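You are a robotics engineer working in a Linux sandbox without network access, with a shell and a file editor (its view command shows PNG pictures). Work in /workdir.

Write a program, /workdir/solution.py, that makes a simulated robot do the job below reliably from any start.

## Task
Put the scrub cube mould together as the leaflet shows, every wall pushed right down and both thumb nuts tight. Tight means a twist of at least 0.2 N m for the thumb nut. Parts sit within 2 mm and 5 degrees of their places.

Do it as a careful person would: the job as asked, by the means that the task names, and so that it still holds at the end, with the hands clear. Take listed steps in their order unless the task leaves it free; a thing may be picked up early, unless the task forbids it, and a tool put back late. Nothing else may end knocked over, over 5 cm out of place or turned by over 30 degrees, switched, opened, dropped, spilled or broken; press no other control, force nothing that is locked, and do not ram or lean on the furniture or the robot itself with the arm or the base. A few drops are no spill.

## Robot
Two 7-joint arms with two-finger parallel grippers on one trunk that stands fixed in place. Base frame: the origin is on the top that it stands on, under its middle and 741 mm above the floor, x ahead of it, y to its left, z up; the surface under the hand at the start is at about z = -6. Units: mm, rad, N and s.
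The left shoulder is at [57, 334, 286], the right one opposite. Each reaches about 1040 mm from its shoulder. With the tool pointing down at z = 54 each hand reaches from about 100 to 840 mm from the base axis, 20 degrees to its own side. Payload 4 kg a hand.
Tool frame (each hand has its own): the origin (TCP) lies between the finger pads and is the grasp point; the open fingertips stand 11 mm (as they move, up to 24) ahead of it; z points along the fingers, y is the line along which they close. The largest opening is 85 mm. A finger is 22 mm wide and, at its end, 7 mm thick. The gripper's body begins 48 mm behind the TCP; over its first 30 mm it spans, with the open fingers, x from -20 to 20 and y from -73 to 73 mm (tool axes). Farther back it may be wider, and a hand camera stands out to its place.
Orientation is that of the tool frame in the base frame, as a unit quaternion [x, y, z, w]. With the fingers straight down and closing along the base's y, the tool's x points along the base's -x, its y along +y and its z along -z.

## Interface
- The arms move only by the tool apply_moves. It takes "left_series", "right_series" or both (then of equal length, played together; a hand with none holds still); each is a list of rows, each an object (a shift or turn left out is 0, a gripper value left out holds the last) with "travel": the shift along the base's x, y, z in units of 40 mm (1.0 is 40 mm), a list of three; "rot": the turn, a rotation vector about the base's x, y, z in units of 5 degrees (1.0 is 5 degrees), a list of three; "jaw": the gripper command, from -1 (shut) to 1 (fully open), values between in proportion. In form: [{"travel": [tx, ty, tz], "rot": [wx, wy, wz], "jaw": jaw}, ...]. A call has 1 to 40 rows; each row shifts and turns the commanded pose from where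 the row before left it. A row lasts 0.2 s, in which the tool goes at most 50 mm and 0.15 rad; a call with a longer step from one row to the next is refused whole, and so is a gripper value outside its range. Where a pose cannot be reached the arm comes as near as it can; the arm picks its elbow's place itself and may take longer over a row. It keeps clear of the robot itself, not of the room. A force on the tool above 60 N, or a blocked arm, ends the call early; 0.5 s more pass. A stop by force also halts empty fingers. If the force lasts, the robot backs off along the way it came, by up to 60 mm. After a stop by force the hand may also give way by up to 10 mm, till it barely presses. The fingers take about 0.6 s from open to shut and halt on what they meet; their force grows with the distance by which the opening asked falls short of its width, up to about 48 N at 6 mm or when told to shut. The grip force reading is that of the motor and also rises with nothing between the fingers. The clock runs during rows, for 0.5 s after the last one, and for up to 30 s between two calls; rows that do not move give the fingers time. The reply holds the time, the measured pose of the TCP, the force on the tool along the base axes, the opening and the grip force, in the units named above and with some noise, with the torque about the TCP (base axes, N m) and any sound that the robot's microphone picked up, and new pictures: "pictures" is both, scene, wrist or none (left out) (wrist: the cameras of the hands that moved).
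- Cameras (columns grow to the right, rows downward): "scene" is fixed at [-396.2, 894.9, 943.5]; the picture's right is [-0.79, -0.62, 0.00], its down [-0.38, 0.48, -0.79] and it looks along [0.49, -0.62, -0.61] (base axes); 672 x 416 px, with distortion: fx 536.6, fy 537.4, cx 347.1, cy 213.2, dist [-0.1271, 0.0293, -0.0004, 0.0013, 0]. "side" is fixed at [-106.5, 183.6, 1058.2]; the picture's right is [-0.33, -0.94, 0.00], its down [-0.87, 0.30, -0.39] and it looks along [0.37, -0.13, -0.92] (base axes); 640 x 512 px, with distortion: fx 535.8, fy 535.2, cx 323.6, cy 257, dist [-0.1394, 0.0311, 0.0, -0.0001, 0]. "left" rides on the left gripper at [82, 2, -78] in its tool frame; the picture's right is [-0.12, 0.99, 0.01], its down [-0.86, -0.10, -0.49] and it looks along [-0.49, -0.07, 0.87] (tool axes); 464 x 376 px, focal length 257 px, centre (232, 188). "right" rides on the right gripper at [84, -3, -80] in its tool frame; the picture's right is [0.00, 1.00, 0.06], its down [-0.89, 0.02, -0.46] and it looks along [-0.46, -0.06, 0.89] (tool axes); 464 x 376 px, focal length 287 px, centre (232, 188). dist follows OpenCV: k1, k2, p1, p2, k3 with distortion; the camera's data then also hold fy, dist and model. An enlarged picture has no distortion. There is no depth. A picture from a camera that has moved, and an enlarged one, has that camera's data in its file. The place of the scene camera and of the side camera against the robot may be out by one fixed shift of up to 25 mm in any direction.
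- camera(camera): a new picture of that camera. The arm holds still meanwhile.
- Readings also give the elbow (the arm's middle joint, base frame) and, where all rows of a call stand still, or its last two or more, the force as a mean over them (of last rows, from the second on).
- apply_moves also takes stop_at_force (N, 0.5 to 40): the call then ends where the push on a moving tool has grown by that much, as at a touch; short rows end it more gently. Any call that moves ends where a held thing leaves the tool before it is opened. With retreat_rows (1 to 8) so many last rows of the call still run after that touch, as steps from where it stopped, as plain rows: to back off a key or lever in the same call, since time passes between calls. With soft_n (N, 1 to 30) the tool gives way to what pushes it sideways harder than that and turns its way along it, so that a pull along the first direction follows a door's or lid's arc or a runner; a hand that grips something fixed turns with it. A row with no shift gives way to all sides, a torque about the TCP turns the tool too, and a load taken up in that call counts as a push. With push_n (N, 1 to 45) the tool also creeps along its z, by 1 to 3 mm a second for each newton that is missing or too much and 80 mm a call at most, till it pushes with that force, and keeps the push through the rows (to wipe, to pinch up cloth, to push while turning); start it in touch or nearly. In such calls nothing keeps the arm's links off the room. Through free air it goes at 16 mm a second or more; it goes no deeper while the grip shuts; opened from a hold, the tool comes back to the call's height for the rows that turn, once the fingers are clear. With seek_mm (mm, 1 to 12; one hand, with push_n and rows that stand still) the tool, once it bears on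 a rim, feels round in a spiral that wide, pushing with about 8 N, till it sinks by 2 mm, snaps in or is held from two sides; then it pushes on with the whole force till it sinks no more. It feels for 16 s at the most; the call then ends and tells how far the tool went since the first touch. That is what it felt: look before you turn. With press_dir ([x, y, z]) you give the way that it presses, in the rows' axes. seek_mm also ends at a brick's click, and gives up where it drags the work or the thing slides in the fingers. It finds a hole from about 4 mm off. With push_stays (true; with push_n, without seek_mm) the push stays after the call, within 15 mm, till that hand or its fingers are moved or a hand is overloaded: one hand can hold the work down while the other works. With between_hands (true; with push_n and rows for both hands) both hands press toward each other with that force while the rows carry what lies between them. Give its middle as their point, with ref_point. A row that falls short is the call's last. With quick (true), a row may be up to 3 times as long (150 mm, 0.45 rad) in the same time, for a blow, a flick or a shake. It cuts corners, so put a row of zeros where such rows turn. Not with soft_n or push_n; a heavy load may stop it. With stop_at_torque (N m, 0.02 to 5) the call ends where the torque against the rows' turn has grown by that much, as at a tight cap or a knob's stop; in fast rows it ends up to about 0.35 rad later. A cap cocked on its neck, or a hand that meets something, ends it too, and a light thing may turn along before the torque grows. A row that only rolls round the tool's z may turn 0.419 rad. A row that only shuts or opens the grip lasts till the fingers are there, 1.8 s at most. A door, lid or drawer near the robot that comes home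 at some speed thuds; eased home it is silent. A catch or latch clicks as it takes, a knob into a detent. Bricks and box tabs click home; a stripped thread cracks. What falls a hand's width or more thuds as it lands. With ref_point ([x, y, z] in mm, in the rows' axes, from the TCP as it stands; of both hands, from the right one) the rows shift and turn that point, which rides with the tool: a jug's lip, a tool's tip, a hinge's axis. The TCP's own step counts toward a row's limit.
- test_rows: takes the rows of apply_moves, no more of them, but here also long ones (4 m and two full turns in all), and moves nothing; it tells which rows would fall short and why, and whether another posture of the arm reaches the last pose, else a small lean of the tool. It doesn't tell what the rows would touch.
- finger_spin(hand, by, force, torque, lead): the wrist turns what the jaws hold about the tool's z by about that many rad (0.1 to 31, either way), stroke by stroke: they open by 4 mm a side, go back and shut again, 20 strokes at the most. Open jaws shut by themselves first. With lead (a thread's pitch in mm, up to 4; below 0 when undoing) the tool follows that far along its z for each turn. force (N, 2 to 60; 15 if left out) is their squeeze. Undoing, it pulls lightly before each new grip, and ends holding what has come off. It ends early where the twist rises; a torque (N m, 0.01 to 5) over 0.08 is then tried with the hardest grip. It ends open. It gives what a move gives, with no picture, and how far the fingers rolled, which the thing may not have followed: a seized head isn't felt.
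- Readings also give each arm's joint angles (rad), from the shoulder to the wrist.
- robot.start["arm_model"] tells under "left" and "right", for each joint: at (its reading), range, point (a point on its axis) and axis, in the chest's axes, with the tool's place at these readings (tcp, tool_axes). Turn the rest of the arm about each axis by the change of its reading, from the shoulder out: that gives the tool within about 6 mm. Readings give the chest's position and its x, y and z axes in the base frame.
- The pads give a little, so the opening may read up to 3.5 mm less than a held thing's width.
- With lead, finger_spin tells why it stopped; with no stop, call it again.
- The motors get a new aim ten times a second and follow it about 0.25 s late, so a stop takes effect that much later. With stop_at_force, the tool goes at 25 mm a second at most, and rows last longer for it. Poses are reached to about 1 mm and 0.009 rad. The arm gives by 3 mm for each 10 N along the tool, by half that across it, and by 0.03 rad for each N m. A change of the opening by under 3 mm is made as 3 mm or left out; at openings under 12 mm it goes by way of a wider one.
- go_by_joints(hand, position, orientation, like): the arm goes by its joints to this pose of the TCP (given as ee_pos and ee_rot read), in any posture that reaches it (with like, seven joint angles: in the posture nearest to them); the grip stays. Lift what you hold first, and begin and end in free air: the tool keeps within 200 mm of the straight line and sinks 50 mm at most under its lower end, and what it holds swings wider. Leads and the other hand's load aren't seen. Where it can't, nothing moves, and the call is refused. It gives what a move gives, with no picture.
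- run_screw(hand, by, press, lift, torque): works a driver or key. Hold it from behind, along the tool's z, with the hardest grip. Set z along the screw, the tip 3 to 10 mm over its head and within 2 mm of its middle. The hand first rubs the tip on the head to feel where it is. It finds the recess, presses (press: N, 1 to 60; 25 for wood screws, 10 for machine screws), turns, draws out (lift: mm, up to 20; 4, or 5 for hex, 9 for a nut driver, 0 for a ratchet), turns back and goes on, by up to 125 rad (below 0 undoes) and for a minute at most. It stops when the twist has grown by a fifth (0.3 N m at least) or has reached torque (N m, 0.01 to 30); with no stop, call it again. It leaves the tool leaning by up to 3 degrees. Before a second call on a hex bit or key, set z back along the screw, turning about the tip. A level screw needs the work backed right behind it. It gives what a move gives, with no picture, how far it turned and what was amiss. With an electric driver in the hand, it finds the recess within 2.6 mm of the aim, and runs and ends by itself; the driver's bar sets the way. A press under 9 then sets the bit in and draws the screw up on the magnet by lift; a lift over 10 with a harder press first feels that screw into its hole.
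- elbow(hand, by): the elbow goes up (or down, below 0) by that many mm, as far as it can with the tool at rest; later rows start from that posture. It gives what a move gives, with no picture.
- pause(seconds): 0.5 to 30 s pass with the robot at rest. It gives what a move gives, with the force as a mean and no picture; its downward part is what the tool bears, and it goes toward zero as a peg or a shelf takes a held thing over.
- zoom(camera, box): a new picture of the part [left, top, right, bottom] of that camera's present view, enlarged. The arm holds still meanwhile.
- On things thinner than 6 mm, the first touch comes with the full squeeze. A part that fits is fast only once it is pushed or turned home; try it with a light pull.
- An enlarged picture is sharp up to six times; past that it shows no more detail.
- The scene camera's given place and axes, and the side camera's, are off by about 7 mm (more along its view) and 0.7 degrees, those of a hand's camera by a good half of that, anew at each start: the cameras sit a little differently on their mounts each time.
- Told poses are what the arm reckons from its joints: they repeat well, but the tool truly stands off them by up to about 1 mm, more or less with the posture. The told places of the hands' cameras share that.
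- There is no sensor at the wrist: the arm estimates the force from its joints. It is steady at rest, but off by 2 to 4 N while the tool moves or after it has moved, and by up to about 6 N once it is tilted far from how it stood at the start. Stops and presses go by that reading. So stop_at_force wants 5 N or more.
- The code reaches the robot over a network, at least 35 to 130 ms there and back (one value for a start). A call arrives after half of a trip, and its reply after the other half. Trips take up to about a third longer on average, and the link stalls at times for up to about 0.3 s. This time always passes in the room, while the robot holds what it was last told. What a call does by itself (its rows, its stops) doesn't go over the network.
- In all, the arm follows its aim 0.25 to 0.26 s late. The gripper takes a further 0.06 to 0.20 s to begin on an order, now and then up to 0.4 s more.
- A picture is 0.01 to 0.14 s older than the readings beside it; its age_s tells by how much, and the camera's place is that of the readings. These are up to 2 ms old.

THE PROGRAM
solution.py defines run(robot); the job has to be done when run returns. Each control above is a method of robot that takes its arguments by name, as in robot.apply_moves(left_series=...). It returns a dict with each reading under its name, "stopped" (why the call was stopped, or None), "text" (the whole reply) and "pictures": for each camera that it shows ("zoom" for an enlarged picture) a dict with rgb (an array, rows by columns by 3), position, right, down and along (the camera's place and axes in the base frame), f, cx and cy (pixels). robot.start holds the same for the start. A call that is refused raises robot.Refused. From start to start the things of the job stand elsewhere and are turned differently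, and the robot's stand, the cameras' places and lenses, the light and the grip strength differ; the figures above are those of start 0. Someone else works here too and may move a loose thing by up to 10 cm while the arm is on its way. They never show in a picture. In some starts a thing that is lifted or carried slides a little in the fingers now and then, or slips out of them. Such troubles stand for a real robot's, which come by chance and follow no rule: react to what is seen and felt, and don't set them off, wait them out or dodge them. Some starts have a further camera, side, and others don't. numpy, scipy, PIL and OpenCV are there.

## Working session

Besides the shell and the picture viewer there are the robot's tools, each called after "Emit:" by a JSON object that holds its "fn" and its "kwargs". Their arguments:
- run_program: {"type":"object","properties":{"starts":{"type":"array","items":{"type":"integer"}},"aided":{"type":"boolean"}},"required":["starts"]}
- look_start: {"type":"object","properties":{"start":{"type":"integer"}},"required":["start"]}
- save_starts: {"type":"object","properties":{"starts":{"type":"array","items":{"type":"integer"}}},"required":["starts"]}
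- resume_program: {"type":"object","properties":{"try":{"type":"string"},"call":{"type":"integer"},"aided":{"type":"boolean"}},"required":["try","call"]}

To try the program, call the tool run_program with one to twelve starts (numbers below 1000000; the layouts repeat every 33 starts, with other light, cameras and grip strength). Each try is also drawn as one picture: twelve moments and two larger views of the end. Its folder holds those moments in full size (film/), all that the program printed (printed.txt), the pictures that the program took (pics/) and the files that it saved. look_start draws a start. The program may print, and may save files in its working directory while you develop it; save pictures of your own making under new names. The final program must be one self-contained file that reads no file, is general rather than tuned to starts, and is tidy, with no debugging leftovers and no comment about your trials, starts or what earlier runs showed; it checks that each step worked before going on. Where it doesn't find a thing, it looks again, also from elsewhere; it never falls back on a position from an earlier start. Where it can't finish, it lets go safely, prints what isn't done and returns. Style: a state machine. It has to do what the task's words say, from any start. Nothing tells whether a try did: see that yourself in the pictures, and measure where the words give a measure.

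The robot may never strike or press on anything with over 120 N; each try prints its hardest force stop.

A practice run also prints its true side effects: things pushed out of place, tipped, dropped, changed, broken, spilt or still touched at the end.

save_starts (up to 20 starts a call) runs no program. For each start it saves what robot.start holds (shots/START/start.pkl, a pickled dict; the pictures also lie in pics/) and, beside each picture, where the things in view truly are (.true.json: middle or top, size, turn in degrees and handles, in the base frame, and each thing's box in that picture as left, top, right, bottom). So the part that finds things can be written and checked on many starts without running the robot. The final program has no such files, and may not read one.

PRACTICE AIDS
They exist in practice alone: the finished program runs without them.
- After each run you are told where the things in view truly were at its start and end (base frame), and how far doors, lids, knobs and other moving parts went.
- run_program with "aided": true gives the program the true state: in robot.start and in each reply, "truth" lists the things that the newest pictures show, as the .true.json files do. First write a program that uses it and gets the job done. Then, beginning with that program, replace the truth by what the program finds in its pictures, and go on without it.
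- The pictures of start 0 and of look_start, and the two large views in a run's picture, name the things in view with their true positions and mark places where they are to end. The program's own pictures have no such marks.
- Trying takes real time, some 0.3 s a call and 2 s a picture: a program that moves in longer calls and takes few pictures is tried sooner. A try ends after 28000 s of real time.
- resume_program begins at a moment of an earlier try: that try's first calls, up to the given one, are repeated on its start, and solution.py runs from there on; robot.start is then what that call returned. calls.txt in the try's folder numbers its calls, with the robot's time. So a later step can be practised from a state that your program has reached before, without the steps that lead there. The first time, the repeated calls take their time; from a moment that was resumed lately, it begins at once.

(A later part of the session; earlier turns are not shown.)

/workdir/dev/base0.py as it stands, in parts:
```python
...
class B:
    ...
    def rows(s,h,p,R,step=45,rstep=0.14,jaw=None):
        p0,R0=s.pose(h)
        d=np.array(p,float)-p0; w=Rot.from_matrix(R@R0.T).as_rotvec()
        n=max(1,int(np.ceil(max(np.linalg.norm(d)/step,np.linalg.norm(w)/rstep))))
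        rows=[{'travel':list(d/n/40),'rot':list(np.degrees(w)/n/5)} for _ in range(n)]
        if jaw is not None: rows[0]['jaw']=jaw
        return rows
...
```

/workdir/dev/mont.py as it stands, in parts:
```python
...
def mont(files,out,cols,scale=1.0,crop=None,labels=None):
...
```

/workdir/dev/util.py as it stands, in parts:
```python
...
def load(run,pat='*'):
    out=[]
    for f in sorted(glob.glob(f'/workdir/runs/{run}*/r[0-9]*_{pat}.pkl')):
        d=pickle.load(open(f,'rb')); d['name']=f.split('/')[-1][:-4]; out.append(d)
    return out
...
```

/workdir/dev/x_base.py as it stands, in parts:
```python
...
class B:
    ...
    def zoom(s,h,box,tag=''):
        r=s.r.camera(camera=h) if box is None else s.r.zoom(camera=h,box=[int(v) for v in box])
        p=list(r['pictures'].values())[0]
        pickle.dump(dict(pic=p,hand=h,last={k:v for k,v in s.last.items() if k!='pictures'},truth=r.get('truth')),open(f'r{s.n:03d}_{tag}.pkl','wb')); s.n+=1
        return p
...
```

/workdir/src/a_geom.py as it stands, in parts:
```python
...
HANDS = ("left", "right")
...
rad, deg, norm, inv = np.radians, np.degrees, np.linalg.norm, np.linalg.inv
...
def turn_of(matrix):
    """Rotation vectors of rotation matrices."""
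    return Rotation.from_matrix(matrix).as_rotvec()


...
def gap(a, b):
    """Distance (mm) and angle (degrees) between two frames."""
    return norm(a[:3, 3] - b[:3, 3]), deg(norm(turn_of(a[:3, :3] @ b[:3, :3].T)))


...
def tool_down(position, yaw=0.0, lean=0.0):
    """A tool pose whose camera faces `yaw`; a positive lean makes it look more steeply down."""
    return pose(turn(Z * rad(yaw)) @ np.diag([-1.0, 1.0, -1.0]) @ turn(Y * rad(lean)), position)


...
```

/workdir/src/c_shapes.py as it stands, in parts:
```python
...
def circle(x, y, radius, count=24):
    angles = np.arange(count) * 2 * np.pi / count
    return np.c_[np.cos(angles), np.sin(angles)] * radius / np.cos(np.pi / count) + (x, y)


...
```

```bash
cd /workdir && cat dev/x2.py dev/util.py dev/build.py dev/mont.py dev/lay.py
```

```text
def run(robot):
    b=B(robot); h='left'
    b.rep=lambda *a:None
    import builtins; pr=builtins.print
    cam=Camera(robot.start['pictures'][h],b.T(h))
    def st(tag): pr(tag,'t',b.last['clock'],b.T(h)[:3,3],b.last[h+'_force'],b.last[h+'_wrist_torque'],b.last[h+'_gripper_width'],b.last[h+'_finger_force'],[l[:260] for l in b.last['text'].split('\n') if not l.startswith(('left','right','chest','clock'))])
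    def view(points,tag):
        b.last=robot.pause(seconds=1)
        return View(b.zoom(h,cam.window(b.T(h),points),tag),cam,b.last[h+'_gripper_width'])
    def J(T):
        q,ok=b.k[h].solve(T)
        b.last=robot.go_by_joints(hand=h,position=T[:3,3].tolist(),orientation=Rotation.from_matrix(T[:3,:3]).as_quat().tolist(),like=q[0].tolist())
    def jaw(w): b.last=robot.apply_moves(left_series=[{'jaw':w/42.5-1}])
    b.go('right',tool_down([300,-600,280],-50))
    b.go('left',tool_down([300,150,280],-10))
    base=Thing(BASE,shift(207.5,39.2,12.5)@spin(Z,72.3),.9253)
    cam.correction=shift(0,3.6,8.4)
    V=[]
    for p,yaw,lean in (([170,-20,250],60,0),([200,40,100],30,0),([208,40,110],110,20),([260,40,200],180,0),([225,50,100],200,0),([240,-60,130],110,-15)):
        J(tool_down(p,yaw,lean)); V.append(view(base.points(),'cal'))
    pr('cal',fit(base,V,Belief(base,30,[.3,.3,10]),[6,3,1.5,1,1],calibrate=True),base.frame[:3,3],base.size,cam.correction[:3,3],deg(turn_of(cam.correction[:3,:3])))
    def watch(tag,n=4):
        o=[b.T(h)[:3,3]]
        for i in range(n): b.last=robot.pause(seconds=.5); o.append(b.T(h)[:3,3])
        pr(tag,*[v-P0 for v in o])
    J(tool_down([208,40,120],72)); P0=np.array([208,40,120]); watch('J')
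    for d in ([0,0,-20],[.3,0,0],[.3,0,0],[-.3,0,0],[0,1,0],[0,-.5,0],[0,0,0],[0,0,-10]):
        b.last=robot.apply_moves(left_series=[{'travel':[v/40 for v in d]}]); watch(d,3)
    cam.balance_white(V); s=base.size; placed=[]
    def do(shape,frame,grip,seat,opening,name):
        t=Thing(shape,frame,s); G=frame@grip
        J(moved(G,[0,0,70])@spin(Z,25)); v1=view(t.points(),name); J(moved(G,[0,0,50])); v2=view(t.points(),name)
        sup=fit(t,[v1,v2],Belief(t,[5,5,2],[.5,.5,5]),[3,2,1,1]); pr(name,'sup',sup,t.frame[:3,3]-frame[:3,3])
        if sup<.4: return
        G=t.frame@grip; jaw(opening); b.go(h,G,step=15); jaw(0); st('grip')
        g=inv(b.T(h))@t.frame; b.go(h,moved(b.T(h),[0,0,110]),step=20); st('lift')
        goal=lambda: base.frame@seat
        J(moved(goal()@inv(g),[0,0,110])); hov={SIDE:8,LONG:8,CROSS:40,END:40,NUT:14}[shape]*s+3
        b.go(h,moved(goal()@inv(g),[0,0,hov]),step=20)
        for k in range(2):
            T=b.T(h); t.frame=T@g; v=view(np.r_[t.points(),base.points()] if shape is not NUT else t.at(np.array([[-30,-30,0],[30,30,0],[30,-30,0],[-30,30,0]])),name+'hover')
            bl=[p.boxes() for p in placed]
            sb=fit(base,[v],Belief(base,[2,2,1],[.1,.1,1]),[2,1,1],bl+[t.boxes()])
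            sp=fit(t,[v],Belief(t,[2,1,2],[.15,2,1],T),[2,1,1])
            g2=inv(T)@t.frame; e=inv(goal())@t.frame
            pr('  hover',round(sb,2),round(sp,2),'dg',(g2@inv(g))[:3,3],deg(turn_of((g2@inv(g))[:3,:3])),'err',e[:3,3],deg(turn_of(e[:3,:3])),'base',base.frame[:3,3]); g=g2
            if k<1: b.go(h,moved(goal()@inv(g),[0,0,hov]))
        want=goal()@inv(g); st(' before')
        b.go(h,moved(b.T(h),[0,0,-hov-3]),step=2,stop_at_force=10); st(' down'); pr('  off',b.T(h)[:3,3]-want[:3,3])
        b.last=robot.apply_moves(left_series=[{'travel':[0,0,0]}]*6,push_n=25 if shape is not NUT else 5); st(' push'); pr('  off',b.T(h)[:3,3]-want[:3,3])
        if shape is NUT:
            for k in range(5):
                b.last=robot.finger_spin(hand=h,by=31,force=15,torque=0.3,lead=1.0); st(' spin')
                if b.last['stopped'] or 'twist' in b.last['text']: break
        jaw(opening); b.go(h,moved(b.T(h),[0,0,90]),step=20); jaw(85)
        t.frame=goal(); v=view(np.r_[t.points(),base.points()],name+'done')
        sb=fit(base,[v],Belief(base,[2,2,1],[.1,.1,1]),[2,1,1],bl+[t.boxes()]);sp=fit(t,[v],Belief(t,[2,2,5],[1,5,2]),[3,2,1,1],bl+[base.boxes()]); e=inv(goal())@t.frame
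        pr('  done',round(sb,2),round(sp,2),e[:3,3],deg(turn_of(e[:3,:3])),'base',base.frame[:3,3]); placed.append(t)
    def top(z,yaw=0,y=0): return tool_down([0,y,z],yaw)
    do(SIDE,shift(410.5,424.7,1)@spin(Z,87.2),top(48*s+4),shift(0,37*s,-8*s),20,'s1')
    do(SIDE,shift(368,427,1)@spin(Z,87.2),top(48*s+4),shift(0,-37*s,-8*s),20,'s2')
    do(LONG,shift(314.4,427.2,1)@spin(Z,84.9),top(48*s+4),shift(0,0,-8*s),16,'l')
    do(CROSS,shift(230.2,-134.1,1)@spin(Z,168.4),top(56*s+11),spin(Z,90),16,'c1')
    do(END,shift(215.2,-243.3,1)@spin(Z,173.1),top(40*s+10,-90,24*s),shift(-68*s,0,0)@spin(Z,90),44,'e1')
    J(tool_down([300,0,150],90))
    do(NUT,shift(280,458,1)@spin(Z,162),top(16*s+11),shift(-94*s,0,40*s)@spin(Z,90),40,'n1')
import sys,glob,pickle,cv2,numpy as np
sys.path.insert(0,'/workdir/src'); sys.path.insert(0,'/workdir/dev')
from mont import mont
np.set_printoptions(precision=2,suppress=True,linewidth=200)
def load(run,pat='*'):
    out=[]
    for f in sorted(glob.glob(f'/workdir/runs/{run}*/r[0-9]*_{pat}.pkl')):
        d=pickle.load(open(f,'rb')); d['name']=f.split('/')[-1][:-4]; out.append(d)
    return out
def bgr(d): return np.ascontiguousarray(d['pic']['rgb'][...,::-1])
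def overlay(view,things,blockers=(),scale=2,full=False):
    from d_vision import Match
    im=cv2.resize(np.clip(view.image[...,::-1],0,255).astype(np.uint8),None,fx=scale,fy=scale,interpolation=cv2.INTER_CUBIC)
    def dot(u,c): cv2.circle(im,tuple(np.round(((u+.5)*scale-.5)*16).astype(int).tolist()),int(8*scale),c,-1,cv2.LINE_AA,4)
    for t in things:
        m=Match(t,view,1,blockers)
        for u in m._visible(blockers)[1]: dot(u,(0,0,255))
        for u,e in zip(view.project(t.at(m.model)),m.misses()):
            if abs(e)<max(.8,.3/view.grain(t.middle())): dot(u,(0,255,0))
    return im
"""build.py [--clean] files...  -> solution.py ; lines ending in '# DEV' always dropped, '# DBG' dropped with --clean"""
import sys,re,glob
args=sys.argv[1:]
clean='--clean' in args
files=[a for a in args if not a.startswith('--')] or sorted(glob.glob('/workdir/src/[a-y]_*.py'))
out=[]
for f in files:
    t=''.join(l for l in open(f) if not l.rstrip().endswith('# DEV') and not (clean and l.rstrip().endswith('# DBG')))
    out.append(t.strip('\n'))
open('/workdir/solution.py','w').write('\n\n\n'.join(out)+'\n')
compile(open('/workdir/solution.py').read(),'solution.py','exec')
import sys,cv2,numpy as np
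def mont(files,out,cols,scale=1.0,crop=None,labels=None):
    ims=[]
    for i,f in enumerate(files):
        im=cv2.imread(f) if isinstance(f,str) else f
        if crop: im=im[crop[1]:crop[3],crop[0]:crop[2]]
        im=cv2.resize(im,None,fx=scale,fy=scale,interpolation=cv2.INTER_CUBIC if scale>1 else cv2.INTER_AREA).copy()
        if labels: cv2.putText(im,str(labels[i]),(4,16),0,0.55,(0,255,255),1,cv2.LINE_AA)
        ims.append(im)
    h=max(i.shape[0] for i in ims);w=max(i.shape[1] for i in ims)
    rows=(len(ims)+cols-1)//cols
    M=np.zeros((rows*h,cols*w,3),np.uint8)
    for i,im in enumerate(ims):
        M[(i//cols)*h:(i//cols)*h+im.shape[0],(i%cols)*w:(i%cols)*w+im.shape[1]]=im
    cv2.imwrite(out,M)
if __name__=='__main__':
    import os
    mont(sys.argv[4:],sys.argv[1],int(sys.argv[2]),float(sys.argv[3]),labels=['/'.join(f.split('/')[-3:]).replace('pics/','').replace('.png','') for f in sys.argv[4:]])
import json,glob,sys,os
for s in map(int,sys.argv[1:]):
    th={}
    for f in glob.glob(f'shots/{s}/pics/*.true.json'):
        for t in json.load(open(f))['things']:
            th[(t['name'],tuple(t.get('centre',t.get('top',[]))))]=t
    print('== start',s, 'side' if os.path.exists(f'shots/{s}/pics/000_side.png') else 'noside')
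    for k in sorted(th):
        t=th[k]
        if 'size' in t: print('  ',t['name'],k[1],t['size'],t.get('yaw'),t.get('tilt'),t.get('foot_top_z'))
```

View /workdir/start0/pics/000_side.png

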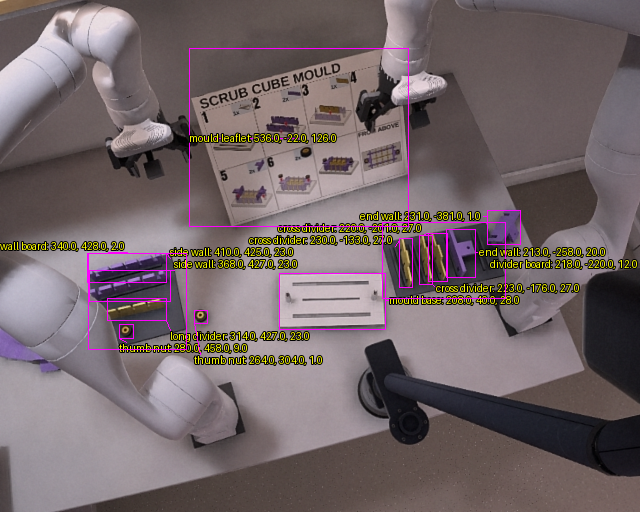

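```bash
cd /workdir && cat dev/x_base.py && python dev/lay.py 0 2 && python -c "
import json
d=json.load(open('shots/2/pics/000_scene.true.json'))
print(json.dumps(d)[:1500])
"; ls runs/006_start0 | head -20; nproc; free -g; df -h /workdir
```

```text
import pickle, time
np.set_printoptions(precision=2,suppress=True,linewidth=200)
class B:
    def __init__(s,robot):
        s.r=robot; s.last=robot.start; s.n=0
        s.k={h:Kinematics(robot.start['arm_model'][h],np.array(robot.start['chest position'])) for h in HANDS}
    def T(s,h): return pose(Rotation.from_quat(s.last[h+'_ee_rot']).as_matrix(),s.last[h+'_ee_pos'])
    def rep(s,what,h,T):
        M=s.T(h)
        print(what,h,'t',s.last['clock'],T[:3,3],'err',M[:3,3]-T[:3,3],deg(turn_of(M[:3,:3]@T[:3,:3].T)),s.last['stopped'],s.last[h+'_force'],s.last[h+'_gripper_width'])
    def joints(s,h,T,sw=0.0):
        q,ok=s.k[h].solve(T,sw)
        t=time.time()
        try: s.last=s.r.go_by_joints(hand=h,position=T[:3,3].tolist(),orientation=Rotation.from_matrix(T[:3,:3]).as_quat().tolist(),like=q[0].tolist())
        except s.r.Refused as e:
            print('refused',e,q,ok); return False
        s.rep('joints',h,T); print('   dq',np.array(s.last[h+'_joint angles'])-q[0],q[0],ok,round(time.time()-t,1)); return True
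    def go(s,h,T,step=45,jaw=None,still=0,**k):
        M=s.T(h); d=T[:3,3]-M[:3,3]; w=turn_of(T[:3,:3]@M[:3,:3].T)
        n=max(1,int(np.ceil(max(norm(d)/step,norm(w)/0.14))))
        rows=[{'travel':list(d/n/40),'rot':list(deg(w)/n/5)} for _ in range(n)]+[{'travel':[0,0,0]}]*still
        if jaw is not None: rows[0]['jaw']=jaw/42.5-1
        s.last=s.r.apply_moves(**{h+'_series':rows},**k); s.rep('go',h,T)
    def zoom(s,h,box,tag=''):
        r=s.r.camera(camera=h) if box is None else s.r.zoom(camera=h,box=[int(v) for v in box])
        p=list(r['pictures'].values())[0]
        pickle.dump(dict(pic=p,hand=h,last={k:v for k,v in s.last.items() if k!='pictures'},truth=r.get('truth')),open(f'r{s.n:03d}_{tag}.pkl','wb')); s.n+=1
        return p
    def look(s,h,c,radius,tag):
        p0=s.r.start['pictures'][h]
        T0=pose(Rotation.from_quat(s.r.start[h+'_ee_rot']).as_matrix(),s.r.start[h+'_ee_pos'])
        C=s.T(h)@inv(T0)@pose(np.c_[p0['right'],p0['down'],p0['along']],p0['position'])
        v=apply(inv(C),c); u=v[:2]/v[2]*p0['f']+[232,188]; r=max(32,min(188,radius*p0['f']/v[2]))
        hw=r*464/376; u=np.clip(u,[hw,r],[464-hw,376-r])
        return s.zoom(h,[u[0]-hw,u[1]-r,u[0]+hw,u[1]+r],tag)
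== start 0 side
   cross divider (220.0, -201.0, 27.0) [98.0, 4.0, 52.0] 173.0 0 [1.0, 53.0]
   cross divider (223.0, -176.0, 27.0) [98.0, 4.0, 52.0] 167.0 0 [1.0, 53.0]
   cross divider (230.0, -133.0, 27.0) [98.0, 4.0, 52.0] 168.0 0 [1.0, 53.0]
   divider board (218.0, -220.0, 12.0) [241.0, 130.0, 37.0] -97.0 0 [-6.0, 31.0]
   end wall (213.0, -258.0, 20.0) [98.0, 39.0, 37.0] 173.0 0 [1.0, 38.0]
   end wall (231.0, -381.0, 1.0) [98.0, 39.0, 37.0] 127.0 46 [-30.0, 32.0]
   long divider (314.0, 427.0, 23.0) [117.0, 4.0, 44.0] 85.0 0 [1.0, 46.0]
   mould base (208.0, 40.0, 28.0) [213.0, 111.0, 68.0] -108.0 0 [-6.0, 62.0]
   mould leaflet (536.0, -22.0, 126.0) [420.0, 193.0, 265.0] -90.0 0 [-6.0, 259.0]
   side wall (368.0, 427.0, 23.0) [158.0, 7.0, 44.0] 87.0 0 [1.0, 46.0]
   side wall (410.0, 425.0, 23.0) [158.0, 7.0, 44.0] 87.0 0 [1.0, 46.0]
   thumb nut (264.0, 304.0, 1.0) [25.0, 25.0, 15.0] 81.0 0 [-6.0, 9.0]
   thumb nut (280.0, 458.0, 9.0) [25.0, 25.0, 15.0] 165.0 0 [1.0, 16.0]
   wall board (340.0, 428.0, 2.0) [185.0, 176.0, 17.0] -93.0 0 [-6.0, 10.0]
== start 2 side
   cross divider (214.0, -94.0, 29.0) [98.0, 4.0, 52.0] -174.0 0 [3.0, 55.0]
   cross divider (220.0, -116.0, 29.0) [98.0, 4.0, 52.0] -173.0 0 [3.0, 55.0]
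   cross divider (222.0, -177.0, 29.0) [98.0, 4.0, 52.0] -174.0 0 [3.0, 55.0]
   divider board (224.0, -196.0, 14.0) [241.0, 130.0, 37.0] -84.0 0 [-5.0, 32.0]
   end wall (165.0, -258.0, 8.0) [98.0, 39.0, 37.0] 168.0 43 [-19.0, 35.0]
   end wall (259.0, -322.0, 4.0) [98.0, 39.0, 37.0] -6.0 33 [-22.0, 30.0]
   long divider (248.0, 485.0, 25.0) [117.0, 4.0, 44.0] 104.0 0 [3.0, 47.0]
   mould base (225.0, 126.0, 30.0) [213.0, 111.0, 68.0] 24.0 0 [-5.0, 64.0]
   mould leaflet (542.0, 26.0, 128.0) [420.0, 193.0, 265.0] -92.0 0 [-5.0, 261.0]
   side wall (289.0, 495.0, 25.0) [158.0, 7.0, 44.0] 104.0 0 [3.0, 47.0]
   side wall (329.0, 505.0, 25.0) [158.0, 7.0, 44.0] 104.0 0 [3.0, 47.0]
   thumb nut (132.0, 450.0, 3.0) [25.0, 25.0, 15.0] -8.0 0 [-5.0, 10.0]
   thumb nut (167.0, 344.0, 3.0) [25.0, 25.0, 15.0] 43.0 0 [-5.0, 10.0]
   wall board (262.0, 488.0, 4.0) [185.0, 176.0, 17.0] -76.0 0 [-5.0, 12.0]
{"time_s": 0.0, "things": [{"name": "mould base", "centre": [225.0, 126.0, 30.0], "size": [213.0, 111.0, 68.0], "yaw": 24.0, "tilt": 0, "foot_top_z": [-5.0, 64.0], "box": [334, 175, 422, 218]}, {"name": "side wall", "centre": [289.0, 495.0, 25.0], "size": [158.0, 7.0, 44.0], "yaw": 104.0, "tilt": 0, "foot_top_z": [3.0, 47.0], "box": [417, 99, 426, 138]}, {"name": "long divider", "centre": [248.0, 485.0, 25.0], "size": [117.0, 4.0, 44.0], "yaw": 104.0, "tilt": 0, "foot_top_z": [3.0, 47.0], "box": [405, 102, 412, 135]}, {"name": "side wall", "centre": [329.0, 505.0, 25.0], "size": [158.0, 7.0, 44.0], "yaw": 104.0, "tilt": 0, "foot_top_z": [3.0, 47.0], "box": [430, 99, 440, 138]}, {"name": "cross divider", "centre": [214.0, -94.0, 29.0], "size": [98.0, 4.0, 52.0], "yaw": -174.0, "tilt": 0, "foot_top_z": [3.0, 55.0], "box": [332, 240, 376, 255]}, {"name": "cross divider", "centre": [220.0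, -116.0, 29.0], "size": [98.0, 4.0, 52.0], "yaw": -173.0, "tilt": 0, "foot_top_z": [3.0, 55.0], "box": [332, 248, 376, 267]}, {"name": "cross divider", "centre": [222.0, -177.0, 29.0], "size": [98.0, 4.0, 52.0], "yaw": -174.0, "tilt": 0, "foot_top_z": [3.0, 55.0], "box": [326, 269, 371, 288]}, {"name": "end wall", "centre": [165.0, -258.0, 8.0], "size": [98.0, 39.0, 37.0], "yaw": 168.0, "tilt": 43, "foot_top_z": [-19.0, 35.0], "box": [292, 290, 339, 318]}, {"name": "end wall", "centre": [259.0, -322.0, 4.0], "size": [98.0, 39.0, 37.0], "yaw": -6.0, "tilt": 33, "foot_top_z": [-22.0, 30.0], "box":
calls.txt
film
film.png
pics
printed.txt
r000_cal.pkl
r001_cal.pkl
r002_cal.pkl
r003_cal.pkl
r004_cal.pkl
r005_cal.pkl
r006_s1.pkl
r007_s1.pkl
r008_s1hover.pkl
r009_s1hover.pkl
r010_s1done.pkl
r011_s2.pkl
r012_s2.pkl
r013_s2hover.pkl
r014_s2hover.pkl
2
               total        used        free      shared  buff/cache   available
Mem:               3           0           3           0           0           3
Swap:              0           0           0
Filesystem      Size  Used Avail Use% Mounted on
/dev/vda        252G  1.7G   80G   3% /
```

```bash
cd /workdir && cat > dev/shelf.py <<'E'
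import sys,pickle,glob,json; sys.path.insert(0,'dev')
from util import *
ims=[];lab=[]
for s in range(33):
    d=pickle.load(open(f'shots/{s}/start.pkl','rb'))
    oth=set()
    for f in glob.glob(f'shots/{s}/pics/*.true.json'):
        for t in json.load(open(f))['things']:
            c=t.get('centre',t.get('top'))
            if c and c[2]>400: oth.add((t['name'],tuple(c)))
    if s<33: print(s,d['left_ee_pos'],d['right_ee_pos'],sorted(o[1] for o in oth)[:3])
    if 'side' not in d['pictures']: continue
    p=d['pictures']['side']; im=np.ascontiguousarray(p['rgb'][...,::-1])
    R=np.array([p['right'],p['down'],p['along']]); 
    for x,c in ((400,(0,0,255)),(500,(0,255,0)),(600,(255,0,0))):
        P=np.array([[x,y,650] for y in range(-500,501,25)],float); L=(P-p['position'])@R.T
        L=L[(np.abs(L[:,:2]/L[:,2:])<.9).all(1)]
        if not len(L): continue
        u=cv2.projectPoints(L,np.zeros(3),np.zeros(3),np.array([[p['f'],0,p['cx']],[0,p['fy'],p['cy']],[0,0,1]]),np.array(p['dist']))[0][:,0]
        for v in u: cv2.circle(im,tuple(v.astype(int).tolist()),4,c,-1)
    ims.append(im);lab.append(s)
mont(ims,'/tmp/m.png',5,.42,labels=lab)
E
python dev/shelf.py
```

```text
0 [471.0, 271.9, 256.7] [431.1, -159.4, 242.3] [(498.0, 220.0, 660.0), (515.0, 300.0, 660.0)]
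1 [460.0, 289.1, 262.4] [433.8, -152.6, 251.6] [(493.0, 235.0, 658.0), (501.0, 316.0, 658.0)]
2 [297.6, 742.2, 220.6] [453.9, -70.8, 220.6] []
3 [373.3, -48.3, 278.9] [162.8, -656.0, 352.2] [(455.0, -89.0, 665.0), (464.0, -7.0, 665.0)]
4 [487.4, 239.9, 220.0] [436.7, -144.0, 274.1] [(469.0, 256.0, 663.0), (479.0, 174.0, 663.0)]
5 [375.6, -3.9, 226.0] [275.5, -368.8, 307.8] [(462.0, -12.0, 664.0)]
6 [374.7, -31.9, 229.3] [372.8, -395.8, 319.6] [(455.0, -4.0, 666.0), (458.0, -89.0, 666.0)]
7 [447.0, 108.0, 268.0] [319.2, -199.1, 282.2] []
8 [374.6, -34.9, 303.1] [406.4, -531.5, 275.4] [(474.0, -111.0, 660.0), (482.0, -26.0, 660.0), (491.0, 56.0, 660.0)]
9 [453.5, 70.5, 244.6] [411.7, -355.2, 324.3] []
10 [375.5, 0.1, 219.6] [214.3, -775.4, 288.3] [(458.0, 31.0, 660.0)]
11 [501.0, 211.7, 214.4] [337.5, -165.6, 277.1] []
12 [372.1, -55.1, 222.5] [350.8, -516.9, 286.1] []
13 [407.1, 214.0, 250.5] [362.1, -101.6, 352.6] []
14 [355.6, 123.1, 348.6] [413.2, -200.7, 304.8] [(481.0, 152.0, 663.0), (489.0, 67.0, 663.0)]
15 [452.1, -82.7, 275.7] [360.4, -513.1, 338.7] []
16 [334.5, 171.7, 345.6] [344.1, -150.7, 351.5] []
17 [360.3, 699.1, 269.9] [370.1, -66.9, 286.5] []
18 [371.5, -57.6, 273.2] [309.0, -340.4, 286.8] [(459.0, -61.0, 659.0), (463.0, 22.0, 659.0)]
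19 [441.7, 316.8, 255.4] [450.1, -95.1, 245.2] [(566.0, 37.0, 659.0)]
20 [347.1, 145.0, 346.7] [326.1, -188.4, 283.7] []
21 [375.1, -30.5, 298.4] [253.5, -753.3, 280.5] [(501.0, -50.0, 661.0), (501.0, 35.0, 661.0), (599.0, -97.0, 661.0)]
22 [375.0, -22.7, 274.4] [192.7, -649.8, 334.6] [(475.0, -95.0, 659.0), (477.0, -10.0, 659.0)]
23 [375.0, -30.2, 274.3] [473.0, -564.9, 288.8] [(466.0, 42.0, 664.0), (474.0, -43.0, 664.0)]
24 [375.5, 13.9, 252.3] [448.9, -389.7, 264.9] [(453.0, 38.0, 663.0), (454.0, -47.0, 663.0)]
25 [368.7, 76.1, 347.9] [424.9, -338.9, 326.6] []
26 [373.5, -46.8, 224.9] [255.4, -382.0, 352.4] [(442.0, -132.0, 665.0), (446.0, -46.0, 665.0)]
27 [375.9, 17.9, 292.8] [400.0, -482.7, 317.9] [(489.0, 42.0, 658.0), (494.0, -43.0, 658.0)]
28 [373.7, 40.9, 327.6] [484.2, -403.1, 282.5] []
29 [444.6, 116.6, 246.2] [322.1, -195.0, 274.0] [(495.0, 67.0, 663.0), (505.0, 149.0, 663.0)]
30 [388.1, 246.9, 349.6] [433.0, -153.5, 244.8] [(497.0, 97.0, 666.0), (506.0, 179.0, 666.0), (526.0, 259.0, 666.0)]
31 [370.7, 65.4, 289.5] [560.8, -369.1, 239.8] []
32 [361.7, 103.8, 347.4] [325.5, -188.2, 312.6] [(467.0, 193.0, 662.0), (471.0, 111.0, 662.0)]
```

View /tmp/m.png

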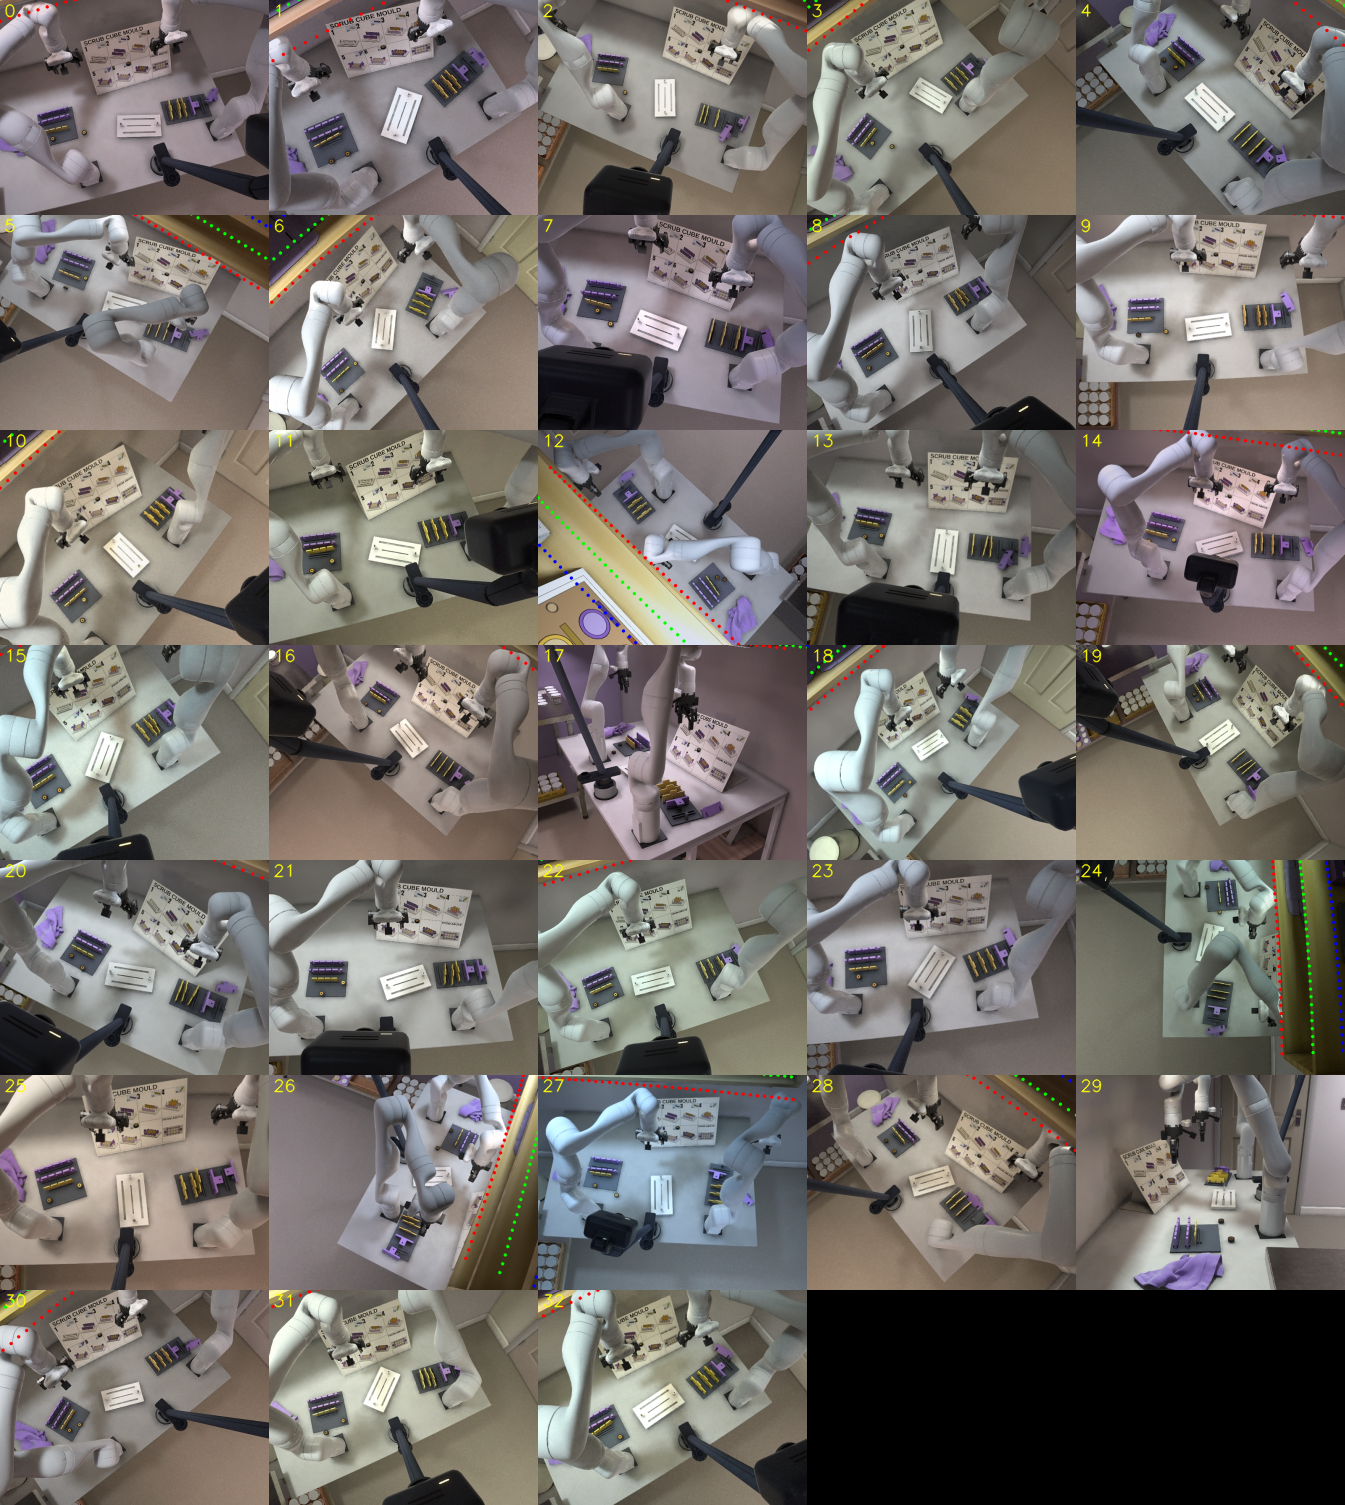

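```bash
cd /workdir
cat > dev/x3.py <<'E'
def run(robot):
    b=B(robot)
    def both(*stages,jaw=None):
        M={h:b.T(h) for h in HANDS}; rows={h:[] for h in HANDS}
        for st in stages:
            T=dict(zip(HANDS,st))
            d={h:T[h][:3,3]-M[h][:3,3] for h in HANDS}; w={h:turn_of(T[h][:3,:3]@M[h][:3,:3].T) for h in HANDS}
            n=max(1,int(np.ceil(max(max(norm(d[h])/45,norm(w[h])/.14) for h in HANDS))))
            for h in HANDS: rows[h]+=[{'travel':list(d[h]/n/40),'rot':list(deg(w[h])/n/5),'jaw':20/42.5-1} for _ in range(n)]
            M=T
        b.last=robot.apply_moves(**{h+'_series':rows[h]+[{'travel':[0,0,0]}]*4 for h in HANDS})
        for h in HANDS:
            e=gap(b.T(h),M[h])
            if e[0]>3 or b.last['stopped']: print(h,e,b.last['stopped'])
    both([tool_down([270,b.T(h)[1,3],280],0,0) for h in HANDS],[tool_down([270,y,280],0,10) for y in (480,-50)])
    for h in HANDS: b.zoom(h,None,'sv')
    for ys in ((260,-280),(50,-500)):
        both([tool_down([270,y,280],0,10) for y in ys])
        for h in HANDS: b.zoom(h,None,'sv')
    print(b.last['clock'],[b.last[h+'_joint angles'] for h in HANDS])
E
python dev/build.py src/[a-d]_*.py dev/x_base.py dev/x3.py
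```

```text
(no output)
```

Emit:
{"fn": "run_program", "kwargs": {"starts": [1,2,5,9,11,27], "aided": true}}

```text
start 1: the program ran to its end; ended at 12 s after 9 calls; force stops 0; side effects: none; picture: runs/007_start1/film.png
truly, at the start (base frame, mm): mould base middle [229.0, 63.0, 29.0], turned 132.0 degrees; side wall middle [317.0, 402.0, 24.0], turned 85.0 degrees; long divider middle [289.0, 407.0, 24.0], turned 90.0 degrees; side wall middle [362.0, 398.0, 24.0], turned 85.0 degrees; cross divider middle [250.0, -147.0, 28.0], turned -168.0 degrees; cross divider middle [250.0, -192.0, 28.0], turned -168.0 degrees; cross divider middle [261.0, -222.0, 28.0], turned -167.0 degrees; end wall middle [275.0, -283.0, 20.0], turned -167.0 degrees; end wall middle [297.0, -396.0, 13.0], turned 12.0 degrees; thumb nut middle [198.0, 440.0, 8.0], turned -154.0 degrees; thumb nut middle [193.0, 359.0, 8.0], turned -160.0 degrees; mould leaflet middle [549.0, -27.0, 124.0], turned -104.0 degrees; divider board middle [266.0, -242.0, 12.0], turned -77.0 degrees; wall board middle [286.0, 405.0, 1.0], turned -95.0 degrees; lilac sampler box left lid wing middle [501.0, 316.0, 658.0], turned to 0.0 degrees (shut 90.0, open 0.0); lilac sampler box left back ear middle [493.0, 235.0, 658.0], turned to 0.0 degrees (shut 90.0, open 0.0)
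truly, at the end (base frame, mm): mould base middle [229.0, 63.0, 29.0], turned 132.0 degrees; side wall middle [317.0, 402.0, 24.0], turned 85.0 degrees; long divider middle [289.0, 407.0, 24.0], turned 90.0 degrees; side wall middle [362.0, 398.0, 24.0], turned 85.0 degrees; cross divider middle [250.0, -147.0, 28.0], turned -168.0 degrees; cross divider middle [250.0, -192.0, 28.0], turned -168.0 degrees; cross divider middle [261.0, -222.0, 28.0], turned -167.0 degrees; end wall middle [275.0, -283.0, 20.0], turned -167.0 degrees; end wall middle [297.0, -396.0, 13.0], turned 12.0 degrees; thumb nut middle [198.0, 440.0, 8.0], turned -154.0 degrees; thumb nut middle [193.0, 359.0, 8.0], turned -160.0 degrees; mould leaflet middle [549.0, -27.0, 124.0], turned -104.0 degrees; divider board middle [266.0, -242.0, 12.0], turned -77.0 degrees
truly, parts that move: lilac sampler box left lid wing turns from 90 (shut) to 0 (open) degrees: 0 at the start, 0 to 0 on the way, 0 at the end; lilac sampler box left back ear turns from 90 (shut) to 0 (open) degrees: 0 at the start, 0 to 0 on the way, 0 at the end
11.4 [[1.723, 0.38, 1.25, 1.747, -0.436, 1.447, 2.766], [1.314, -0.525, 1.391, 1.941, 0.517, 1.511, 3.058]]

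start 2: the program ran to its end; ended at 12 s after 9 calls; force stops 0; side effects: none; picture: runs/007_start2/film.png
truly, at the start (base frame, mm): mould base middle [225.0, 126.0, 30.0], turned 24.0 degrees; side wall middle [289.0, 495.0, 25.0], turned 104.0 degrees; long divider middle [248.0, 485.0, 25.0], turned 104.0 degrees; side wall middle [329.0, 505.0, 25.0], turned 104.0 degrees; cross divider middle [214.0, -94.0, 29.0], turned -174.0 degrees; cross divider middle [220.0, -116.0, 29.0], turned -173.0 degrees; cross divider middle [222.0, -177.0, 29.0], turned -174.0 degrees; end wall middle [165.0, -258.0, 8.0], turned 168.0 degrees; end wall middle [259.0, -322.0, 4.0], turned -6.0 degrees; thumb nut middle [132.0, 450.0, 3.0], turned -8.0 degrees; thumb nut middle [167.0, 344.0, 3.0], turned 43.0 degrees; mould leaflet middle [542.0, 26.0, 128.0], turned -92.0 degrees; washcloth middle [262.0, 678.0, 14.0], its own corners [[160.0, 683.0, -2.0], [252.0, 621.0, -2.0], [426.0, 716.0, -2.0], [214.0, 777.0, 1.0]], 38% lying open; wall board middle [262.0, 488.0, 4.0], turned -76.0 degrees; divider board middle [224.0, -196.0, 14.0], turned -84.0 degrees
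truly, at the end (base frame, mm): mould base middle [225.0, 126.0, 30.0], turned 24.0 degrees; side wall middle [289.0, 495.0, 25.0], turned 104.0 degrees; long divider middle [248.0, 485.0, 25.0], turned 104.0 degrees; side wall middle [329.0, 505.0, 25.0], turned 104.0 degrees; cross divider middle [214.0, -94.0, 29.0], turned -174.0 degrees; cross divider middle [220.0, -116.0, 29.0], turned -173.0 degrees; cross divider middle [222.0, -177.0, 29.0], turned -174.0 degrees; end wall middle [165.0, -258.0, 8.0], turned 168.0 degrees; end wall middle [259.0, -322.0, 4.0], turned -6.0 degrees; thumb nut middle [132.0, 450.0, 3.0], turned -8.0 degrees; thumb nut middle [167.0, 344.0, 3.0], turned 43.0 degrees; mould leaflet middle [542.0, 26.0, 128.0], turned -92.0 degrees; divider board middle [224.0, -196.0, 14.0], turned -84.0 degrees
12.0 [[-1.442, -0.792, -1.395, 1.689, -0.763, 1.785, -3.065], [1.314, -0.525, 1.389, 1.939, 0.518, 1.515, 3.061]]

start 5: the program ran to its end; ended at 11 s after 9 calls; force stops 0; side effects: none; picture: runs/007_start5/film.png
truly, at the start (base frame, mm): mould base middle [221.0, -121.0, 33.0], turned -74.0 degrees; side wall middle [276.0, 244.0, 29.0], turned 102.0 degrees; long divider middle [207.0, 231.0, 29.0], turned 100.0 degrees; side wall middle [318.0, 253.0, 29.0], turned 102.0 degrees; cross divider middle [211.0, -297.0, 33.0], turned -168.0 degrees; cross divider middle [220.0, -340.0, 33.0], turned -168.0 degrees; cross divider middle [229.0, -383.0, 33.0], turned -168.0 degrees; end wall middle [242.0, -441.0, 25.0], turned -168.0 degrees; end wall middle [308.0, -545.0, 6.0], turned 131.0 degrees; thumb nut middle [136.0, 214.0, 10.0], turned -80.0 degrees; thumb nut middle [240.0, 149.0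, 13.0], turned -41.0 degrees; mould leaflet middle [508.0, -230.0, 130.0], turned -74.0 degrees; divider board middle [233.0, -402.0, 17.0], turned -78.0 degrees; wall board middle [247.0, 238.0, 6.0], turned -78.0 degrees; lilac sampler box left side middle [462.0, -12.0, 664.0], turned to 0.0 degrees (shut 90.0, open 0.0)
truly, at the end (base frame, mm): mould base middle [221.0, -121.0, 33.0], turned -74.0 degrees; side wall middle [276.0, 244.0, 29.0], turned 102.0 degrees; long divider middle [207.0, 231.0, 29.0], turned 100.0 degrees; side wall middle [318.0, 253.0, 29.0], turned 102.0 degrees; cross divider middle [211.0, -297.0, 33.0], turned -168.0 degrees; cross divider middle [220.0, -340.0, 33.0], turned -168.0 degrees; cross divider middle [229.0, -383.0, 33.0], turned -168.0 degrees; end wall middle [242.0, -441.0, 25.0], turned -168.0 degrees; end wall middle [308.0, -545.0, 6.0], turned 131.0 degrees; thumb nut middle [136.0, 214.0, 10.0], turned -80.0 degrees; thumb nut middle [240.0, 149.0, 13.0], turned -41.0 degrees; divider board middle [233.0, -402.0, 17.0], turned -78.0 degrees; wall board middle [247.0, 238.0, 6.0], turned -78.0 degrees; mould leaflet middle [508.0, -230.0, 130.0], turned -74.0 degrees; lilac sampler box left side middle [462.0, -12.0, 664.0], turned to 0.0 degrees (shut 90.0, open 0.0)
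truly, parts that move: lilac sampler box left side turns from 90 (shut) to 0 (open) degrees: 0 at the start, 0 to 0 on the way, 0 at the end; lilac sampler box left front ear turns from 90 (shut) to 0 (open) degrees: -0 at the start, -0 to -0 on the way, -0 at the end
10.5 [[1.712, 0.379, 1.236, 1.742, -0.435, 1.45, 2.756], [-2.555, -0.342, -1.581, 1.885, -0.204, 1.354, -2.105]]

start 9: the program ran to its end; ended at 11 s after 9 calls; force stops 0; side effects: none; picture: runs/007_start9/film.png
truly, at the start (base frame, mm): mould base middle [218.0, -14.0, 28.0], turned -80.0 degrees; side wall middle [299.0, 327.0, 23.0], turned 94.0 degrees; long divider middle [240.0, 344.0, 23.0], turned 95.0 degrees; side wall middle [343.0, 331.0, 23.0], turned 94.0 degrees; cross divider middle [284.0, -198.0, 27.0], turned -176.0 degrees; cross divider middle [283.0, -273.0, 27.0], turned -175.0 degrees; cross divider middle [286.0, -304.0, 27.0], turned -174.0 degrees; end wall middle [293.0, -365.0, 19.0], turned -174.0 degrees; end wall middle [373.0, -444.0, 1.0], turned -155.0 degrees; thumb nut middle [163.0, 350.0, 2.0], turned -99.0 degrees; thumb nut middle [185.0, 205.0, -1.0], turned -144.0 degrees; mould leaflet middle [611.0, -57.0, 124.0], turned -93.0 degrees; divider board middle [288.0, -323.0, 11.0], turned -84.0 degrees; wall board middle [269.0, 325.0, 0.0], turned -86.0 degrees
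truly, at the end (base frame, mm): mould base middle [218.0, -14.0, 28.0], turned -80.0 degrees; side wall middle [299.0, 327.0, 23.0], turned 94.0 degrees; long divider middle [240.0, 344.0, 23.0], turned 95.0 degrees; side wall middle [343.0, 331.0, 23.0], turned 94.0 degrees; cross divider middle [284.0, -198.0, 27.0], turned -176.0 degrees; cross divider middle [283.0, -273.0, 27.0], turned -175.0 degrees; cross divider middle [286.0, -304.0, 27.0], turned -174.0 degrees; end wall middle [293.0, -365.0, 19.0], turned -174.0 degrees; end wall middle [373.0, -444.0, 1.0], turned -155.0 degrees; thumb nut middle [163.0, 350.0, 2.0], turned -99.0 degrees; thumb nut middle [185.0, 205.0, -1.0], turned -144.0 degrees; divider board middle [288.0, -323.0, 11.0], turned -84.0 degrees; wall board middle [269.0, 325.0, 0.0], turned -86.0 degrees; mould leaflet middle [611.0, -57.0, 124.0], turned -93.0 degrees
11.2 [[1.705, 0.382, 1.243, 1.74, -0.445, 1.459, 2.78], [1.44, -0.775, 1.225, 1.937, 0.651, 1.698, 2.768]]

start 11: the program ran to its end; ended at 12 s after 9 calls; force stops 0; side effects: none; picture: runs/007_start11/film.png
truly, at the start (base frame, mm): mould base middle [174.0, 34.0, 29.0], turned 59.0 degrees; side wall middle [328.0, 367.0, 24.0], turned 77.0 degrees; long divider middle [300.0, 362.0, 24.0], turned 81.0 degrees; side wall middle [372.0, 357.0, 24.0], turned 77.0 degrees; cross divider middle [216.0, -140.0, 28.0], turned 174.0 degrees; cross divider middle [211.0, -185.0, 28.0], turned 174.0 degrees; cross divider middle [207.0, -230.0, 28.0], turned 174.0 degrees; end wall middle [201.0, -292.0, 20.0], turned 174.0 degrees; end wall middle [175.0, -368.0, 20.0], turned -55.0 degrees; thumb nut middle [220.0, 426.0, 8.0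], turned 89.0 degrees; thumb nut middle [233.0, 325.0, 8.0], turned -53.0 degrees; mould leaflet middle [518.0, -88.0, 124.0], turned -79.0 degrees; divider board middle [205.0, -250.0, 12.0], turned -96.0 degrees; wall board middle [298.0, 374.0, 1.0], turned -103.0 degrees
truly, at the end (base frame, mm): mould base middle [174.0, 34.0, 29.0], turned 59.0 degrees; side wall middle [328.0, 367.0, 24.0], turned 77.0 degrees; long divider middle [300.0, 362.0, 24.0], turned 81.0 degrees; side wall middle [372.0, 357.0, 24.0], turned 77.0 degrees; cross divider middle [216.0, -140.0, 28.0], turned 174.0 degrees; cross divider middle [211.0, -185.0, 28.0], turned 174.0 degrees; cross divider middle [207.0, -230.0, 28.0], turned 174.0 degrees; end wall middle [201.0, -292.0, 20.0], turned 174.0 degrees; end wall middle [175.0, -368.0, 20.0], turned -55.0 degrees; thumb nut middle [220.0, 426.0, 8.0], turned 89.0 degrees; thumb nut middle [233.0, 325.0, 8.0], turned -53.0 degrees; mould leaflet middle [518.0, -88.0, 124.0], turned -79.0 degrees; divider board middle [205.0, -250.0, 12.0], turned -96.0 degrees; wall board middle [298.0, 374.0, 1.0], turned -103.0 degrees
12.1 [[1.719, 0.386, 1.255, 1.747, -0.443, 1.454, 2.777], [1.351, -0.602, 1.339, 1.937, 0.564, 1.567, 2.969]]

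start 27: the program ran to its end; ended at 12 s after 9 calls; force stops 0; side effects: none; picture: runs/007_start27/film.png
truly, at the start (base frame, mm): mould base middle [201.0, -35.0, 27.0], turned 8.0 degrees; side wall middle [302.0, 318.0, 22.0], turned 90.0 degrees; long divider middle [278.0, 320.0, 22.0], turned 88.0 degrees; side wall middle [367.0, 306.0, 22.0], turned 88.0 degrees; cross divider middle [186.0, -346.0, 26.0], turned -95.0 degrees; cross divider middle [230.0, -350.0, 26.0], turned -95.0 degrees; cross divider middle [274.0, -353.0, 26.0], turned -95.0 degrees; end wall middle [345.0, -331.0, 15.0], turned 82.0 degrees; end wall middle [243.0, -504.0, -4.0], turned -127.0 degrees; thumb nut middle [212.0, 348.0, 7.0], turned 36.0 degrees; thumb nut middle [172.0, 217.0, -1.0], turned 111.0 degrees; mould leaflet middle [612.0, -94.0, 124.0], turned -82.0 degrees; divider board middle [294.0, -355.0, 11.0], turned -5.0 degrees; lilac sampler box left side middle [489.0, 42.0, 658.0], turned to 0.0 degrees (shut 90.0, open 0.0); lilac sampler box left front ear middle [494.0, -43.0, 658.0], turned to -0.0 degrees (shut 90.0, open 0.0); wall board middle [293.0, 320.0, 0.0], turned -92.0 degrees
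truly, at the end (base frame, mm): mould base middle [201.0, -35.0, 27.0], turned 8.0 degrees; side wall middle [302.0, 318.0, 22.0], turned 90.0 degrees; long divider middle [278.0, 320.0, 22.0], turned 88.0 degrees; side wall middle [367.0, 306.0, 22.0], turned 88.0 degrees; cross divider middle [186.0, -346.0, 26.0], turned -95.0 degrees; cross divider middle [230.0, -350.0, 26.0], turned -95.0 degrees; cross divider middle [274.0, -353.0, 26.0], turned -95.0 degrees; end wall middle [345.0, -331.0, 15.0], turned 82.0 degrees; end wall middle [243.0, -504.0, -4.0], turned -127.0 degrees; thumb nut middle [212.0, 348.0, 7.0], turned 36.0 degrees; thumb nut middle [172.0, 217.0, -1.0], turned 111.0 degrees; divider board middle [294.0, -355.0, 11.0], turned -5.0 degrees; wall board middle [293.0, 320.0, 0.0], turned -92.0 degrees; mould leaflet middle [612.0, -94.0, 124.0], turned -82.0 degrees; lilac sampler box left side middle [489.0, 42.0, 658.0], turned to 0.0 degrees (shut 90.0, open 0.0); lilac sampler box left front ear middle [494.0, -43.0, 658.0], turned to -0.0 degrees (shut 90.0, open 0.0)
truly, parts that move: lilac sampler box left side turns from 90 (shut) to 0 (open) degrees: 0 at the start, 0 to 0 on the way, 0 at the end; lilac sampler box left front ear turns from 90 (shut) to 0 (open) degrees: -0 at the start, -0 to -0 on the way, -0 at the end
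11.8 [[1.712, 0.386, 1.248, 1.742, -0.443, 1.457, 2.775], [-2.564, -0.332, -1.604, 1.881, -0.192, 1.356, -2.11]]
```

```bash
cd /workdir; ls -la --time-style=full-iso runs; ls runs/*start27
```

```text
total 48
drwxr-xr-x 12 agent agent 4096 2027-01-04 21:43:57.236474872 +0000 .
drwxr-xr-x  8 agent agent 4096 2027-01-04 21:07:35.733180822 +0000 ..
drwxr-xr-x  4 agent agent 4096 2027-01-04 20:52:46.196328057 +0000 003_start0
drwxr-xr-x  4 agent agent 4096 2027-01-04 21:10:19.060378391 +0000 004_start0
drwxr-xr-x  4 agent agent 4096 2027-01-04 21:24:32.232419178 +0000 005_start0
drwxr-xr-x  4 agent agent 4096 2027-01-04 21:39:15.028461381 +0000 006_start0
drwxr-xr-x  4 agent agent 4096 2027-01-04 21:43:43.488474215 +0000 007_start1
drwxr-xr-x  4 agent agent 4096 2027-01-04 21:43:42.088474148 +0000 007_start11
drwxr-xr-x  4 agent agent 4096 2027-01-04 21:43:47.368474401 +0000 007_start2
drwxr-xr-x  4 agent agent 4096 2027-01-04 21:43:47.188474392 +0000 007_start27
drwxr-xr-x  4 agent agent 4096 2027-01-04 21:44:14.116475679 +0000 007_start5
drwxr-xr-x  4 agent agent 4096 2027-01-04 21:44:13.084475630 +0000 007_start9
calls.txt
film
film.png
pics
printed.txt
r000_sv.pkl
r001_sv.pkl
r002_sv.pkl
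r003_sv.pkl
r004_sv.pkl
r005_sv.pkl
solution.py
```

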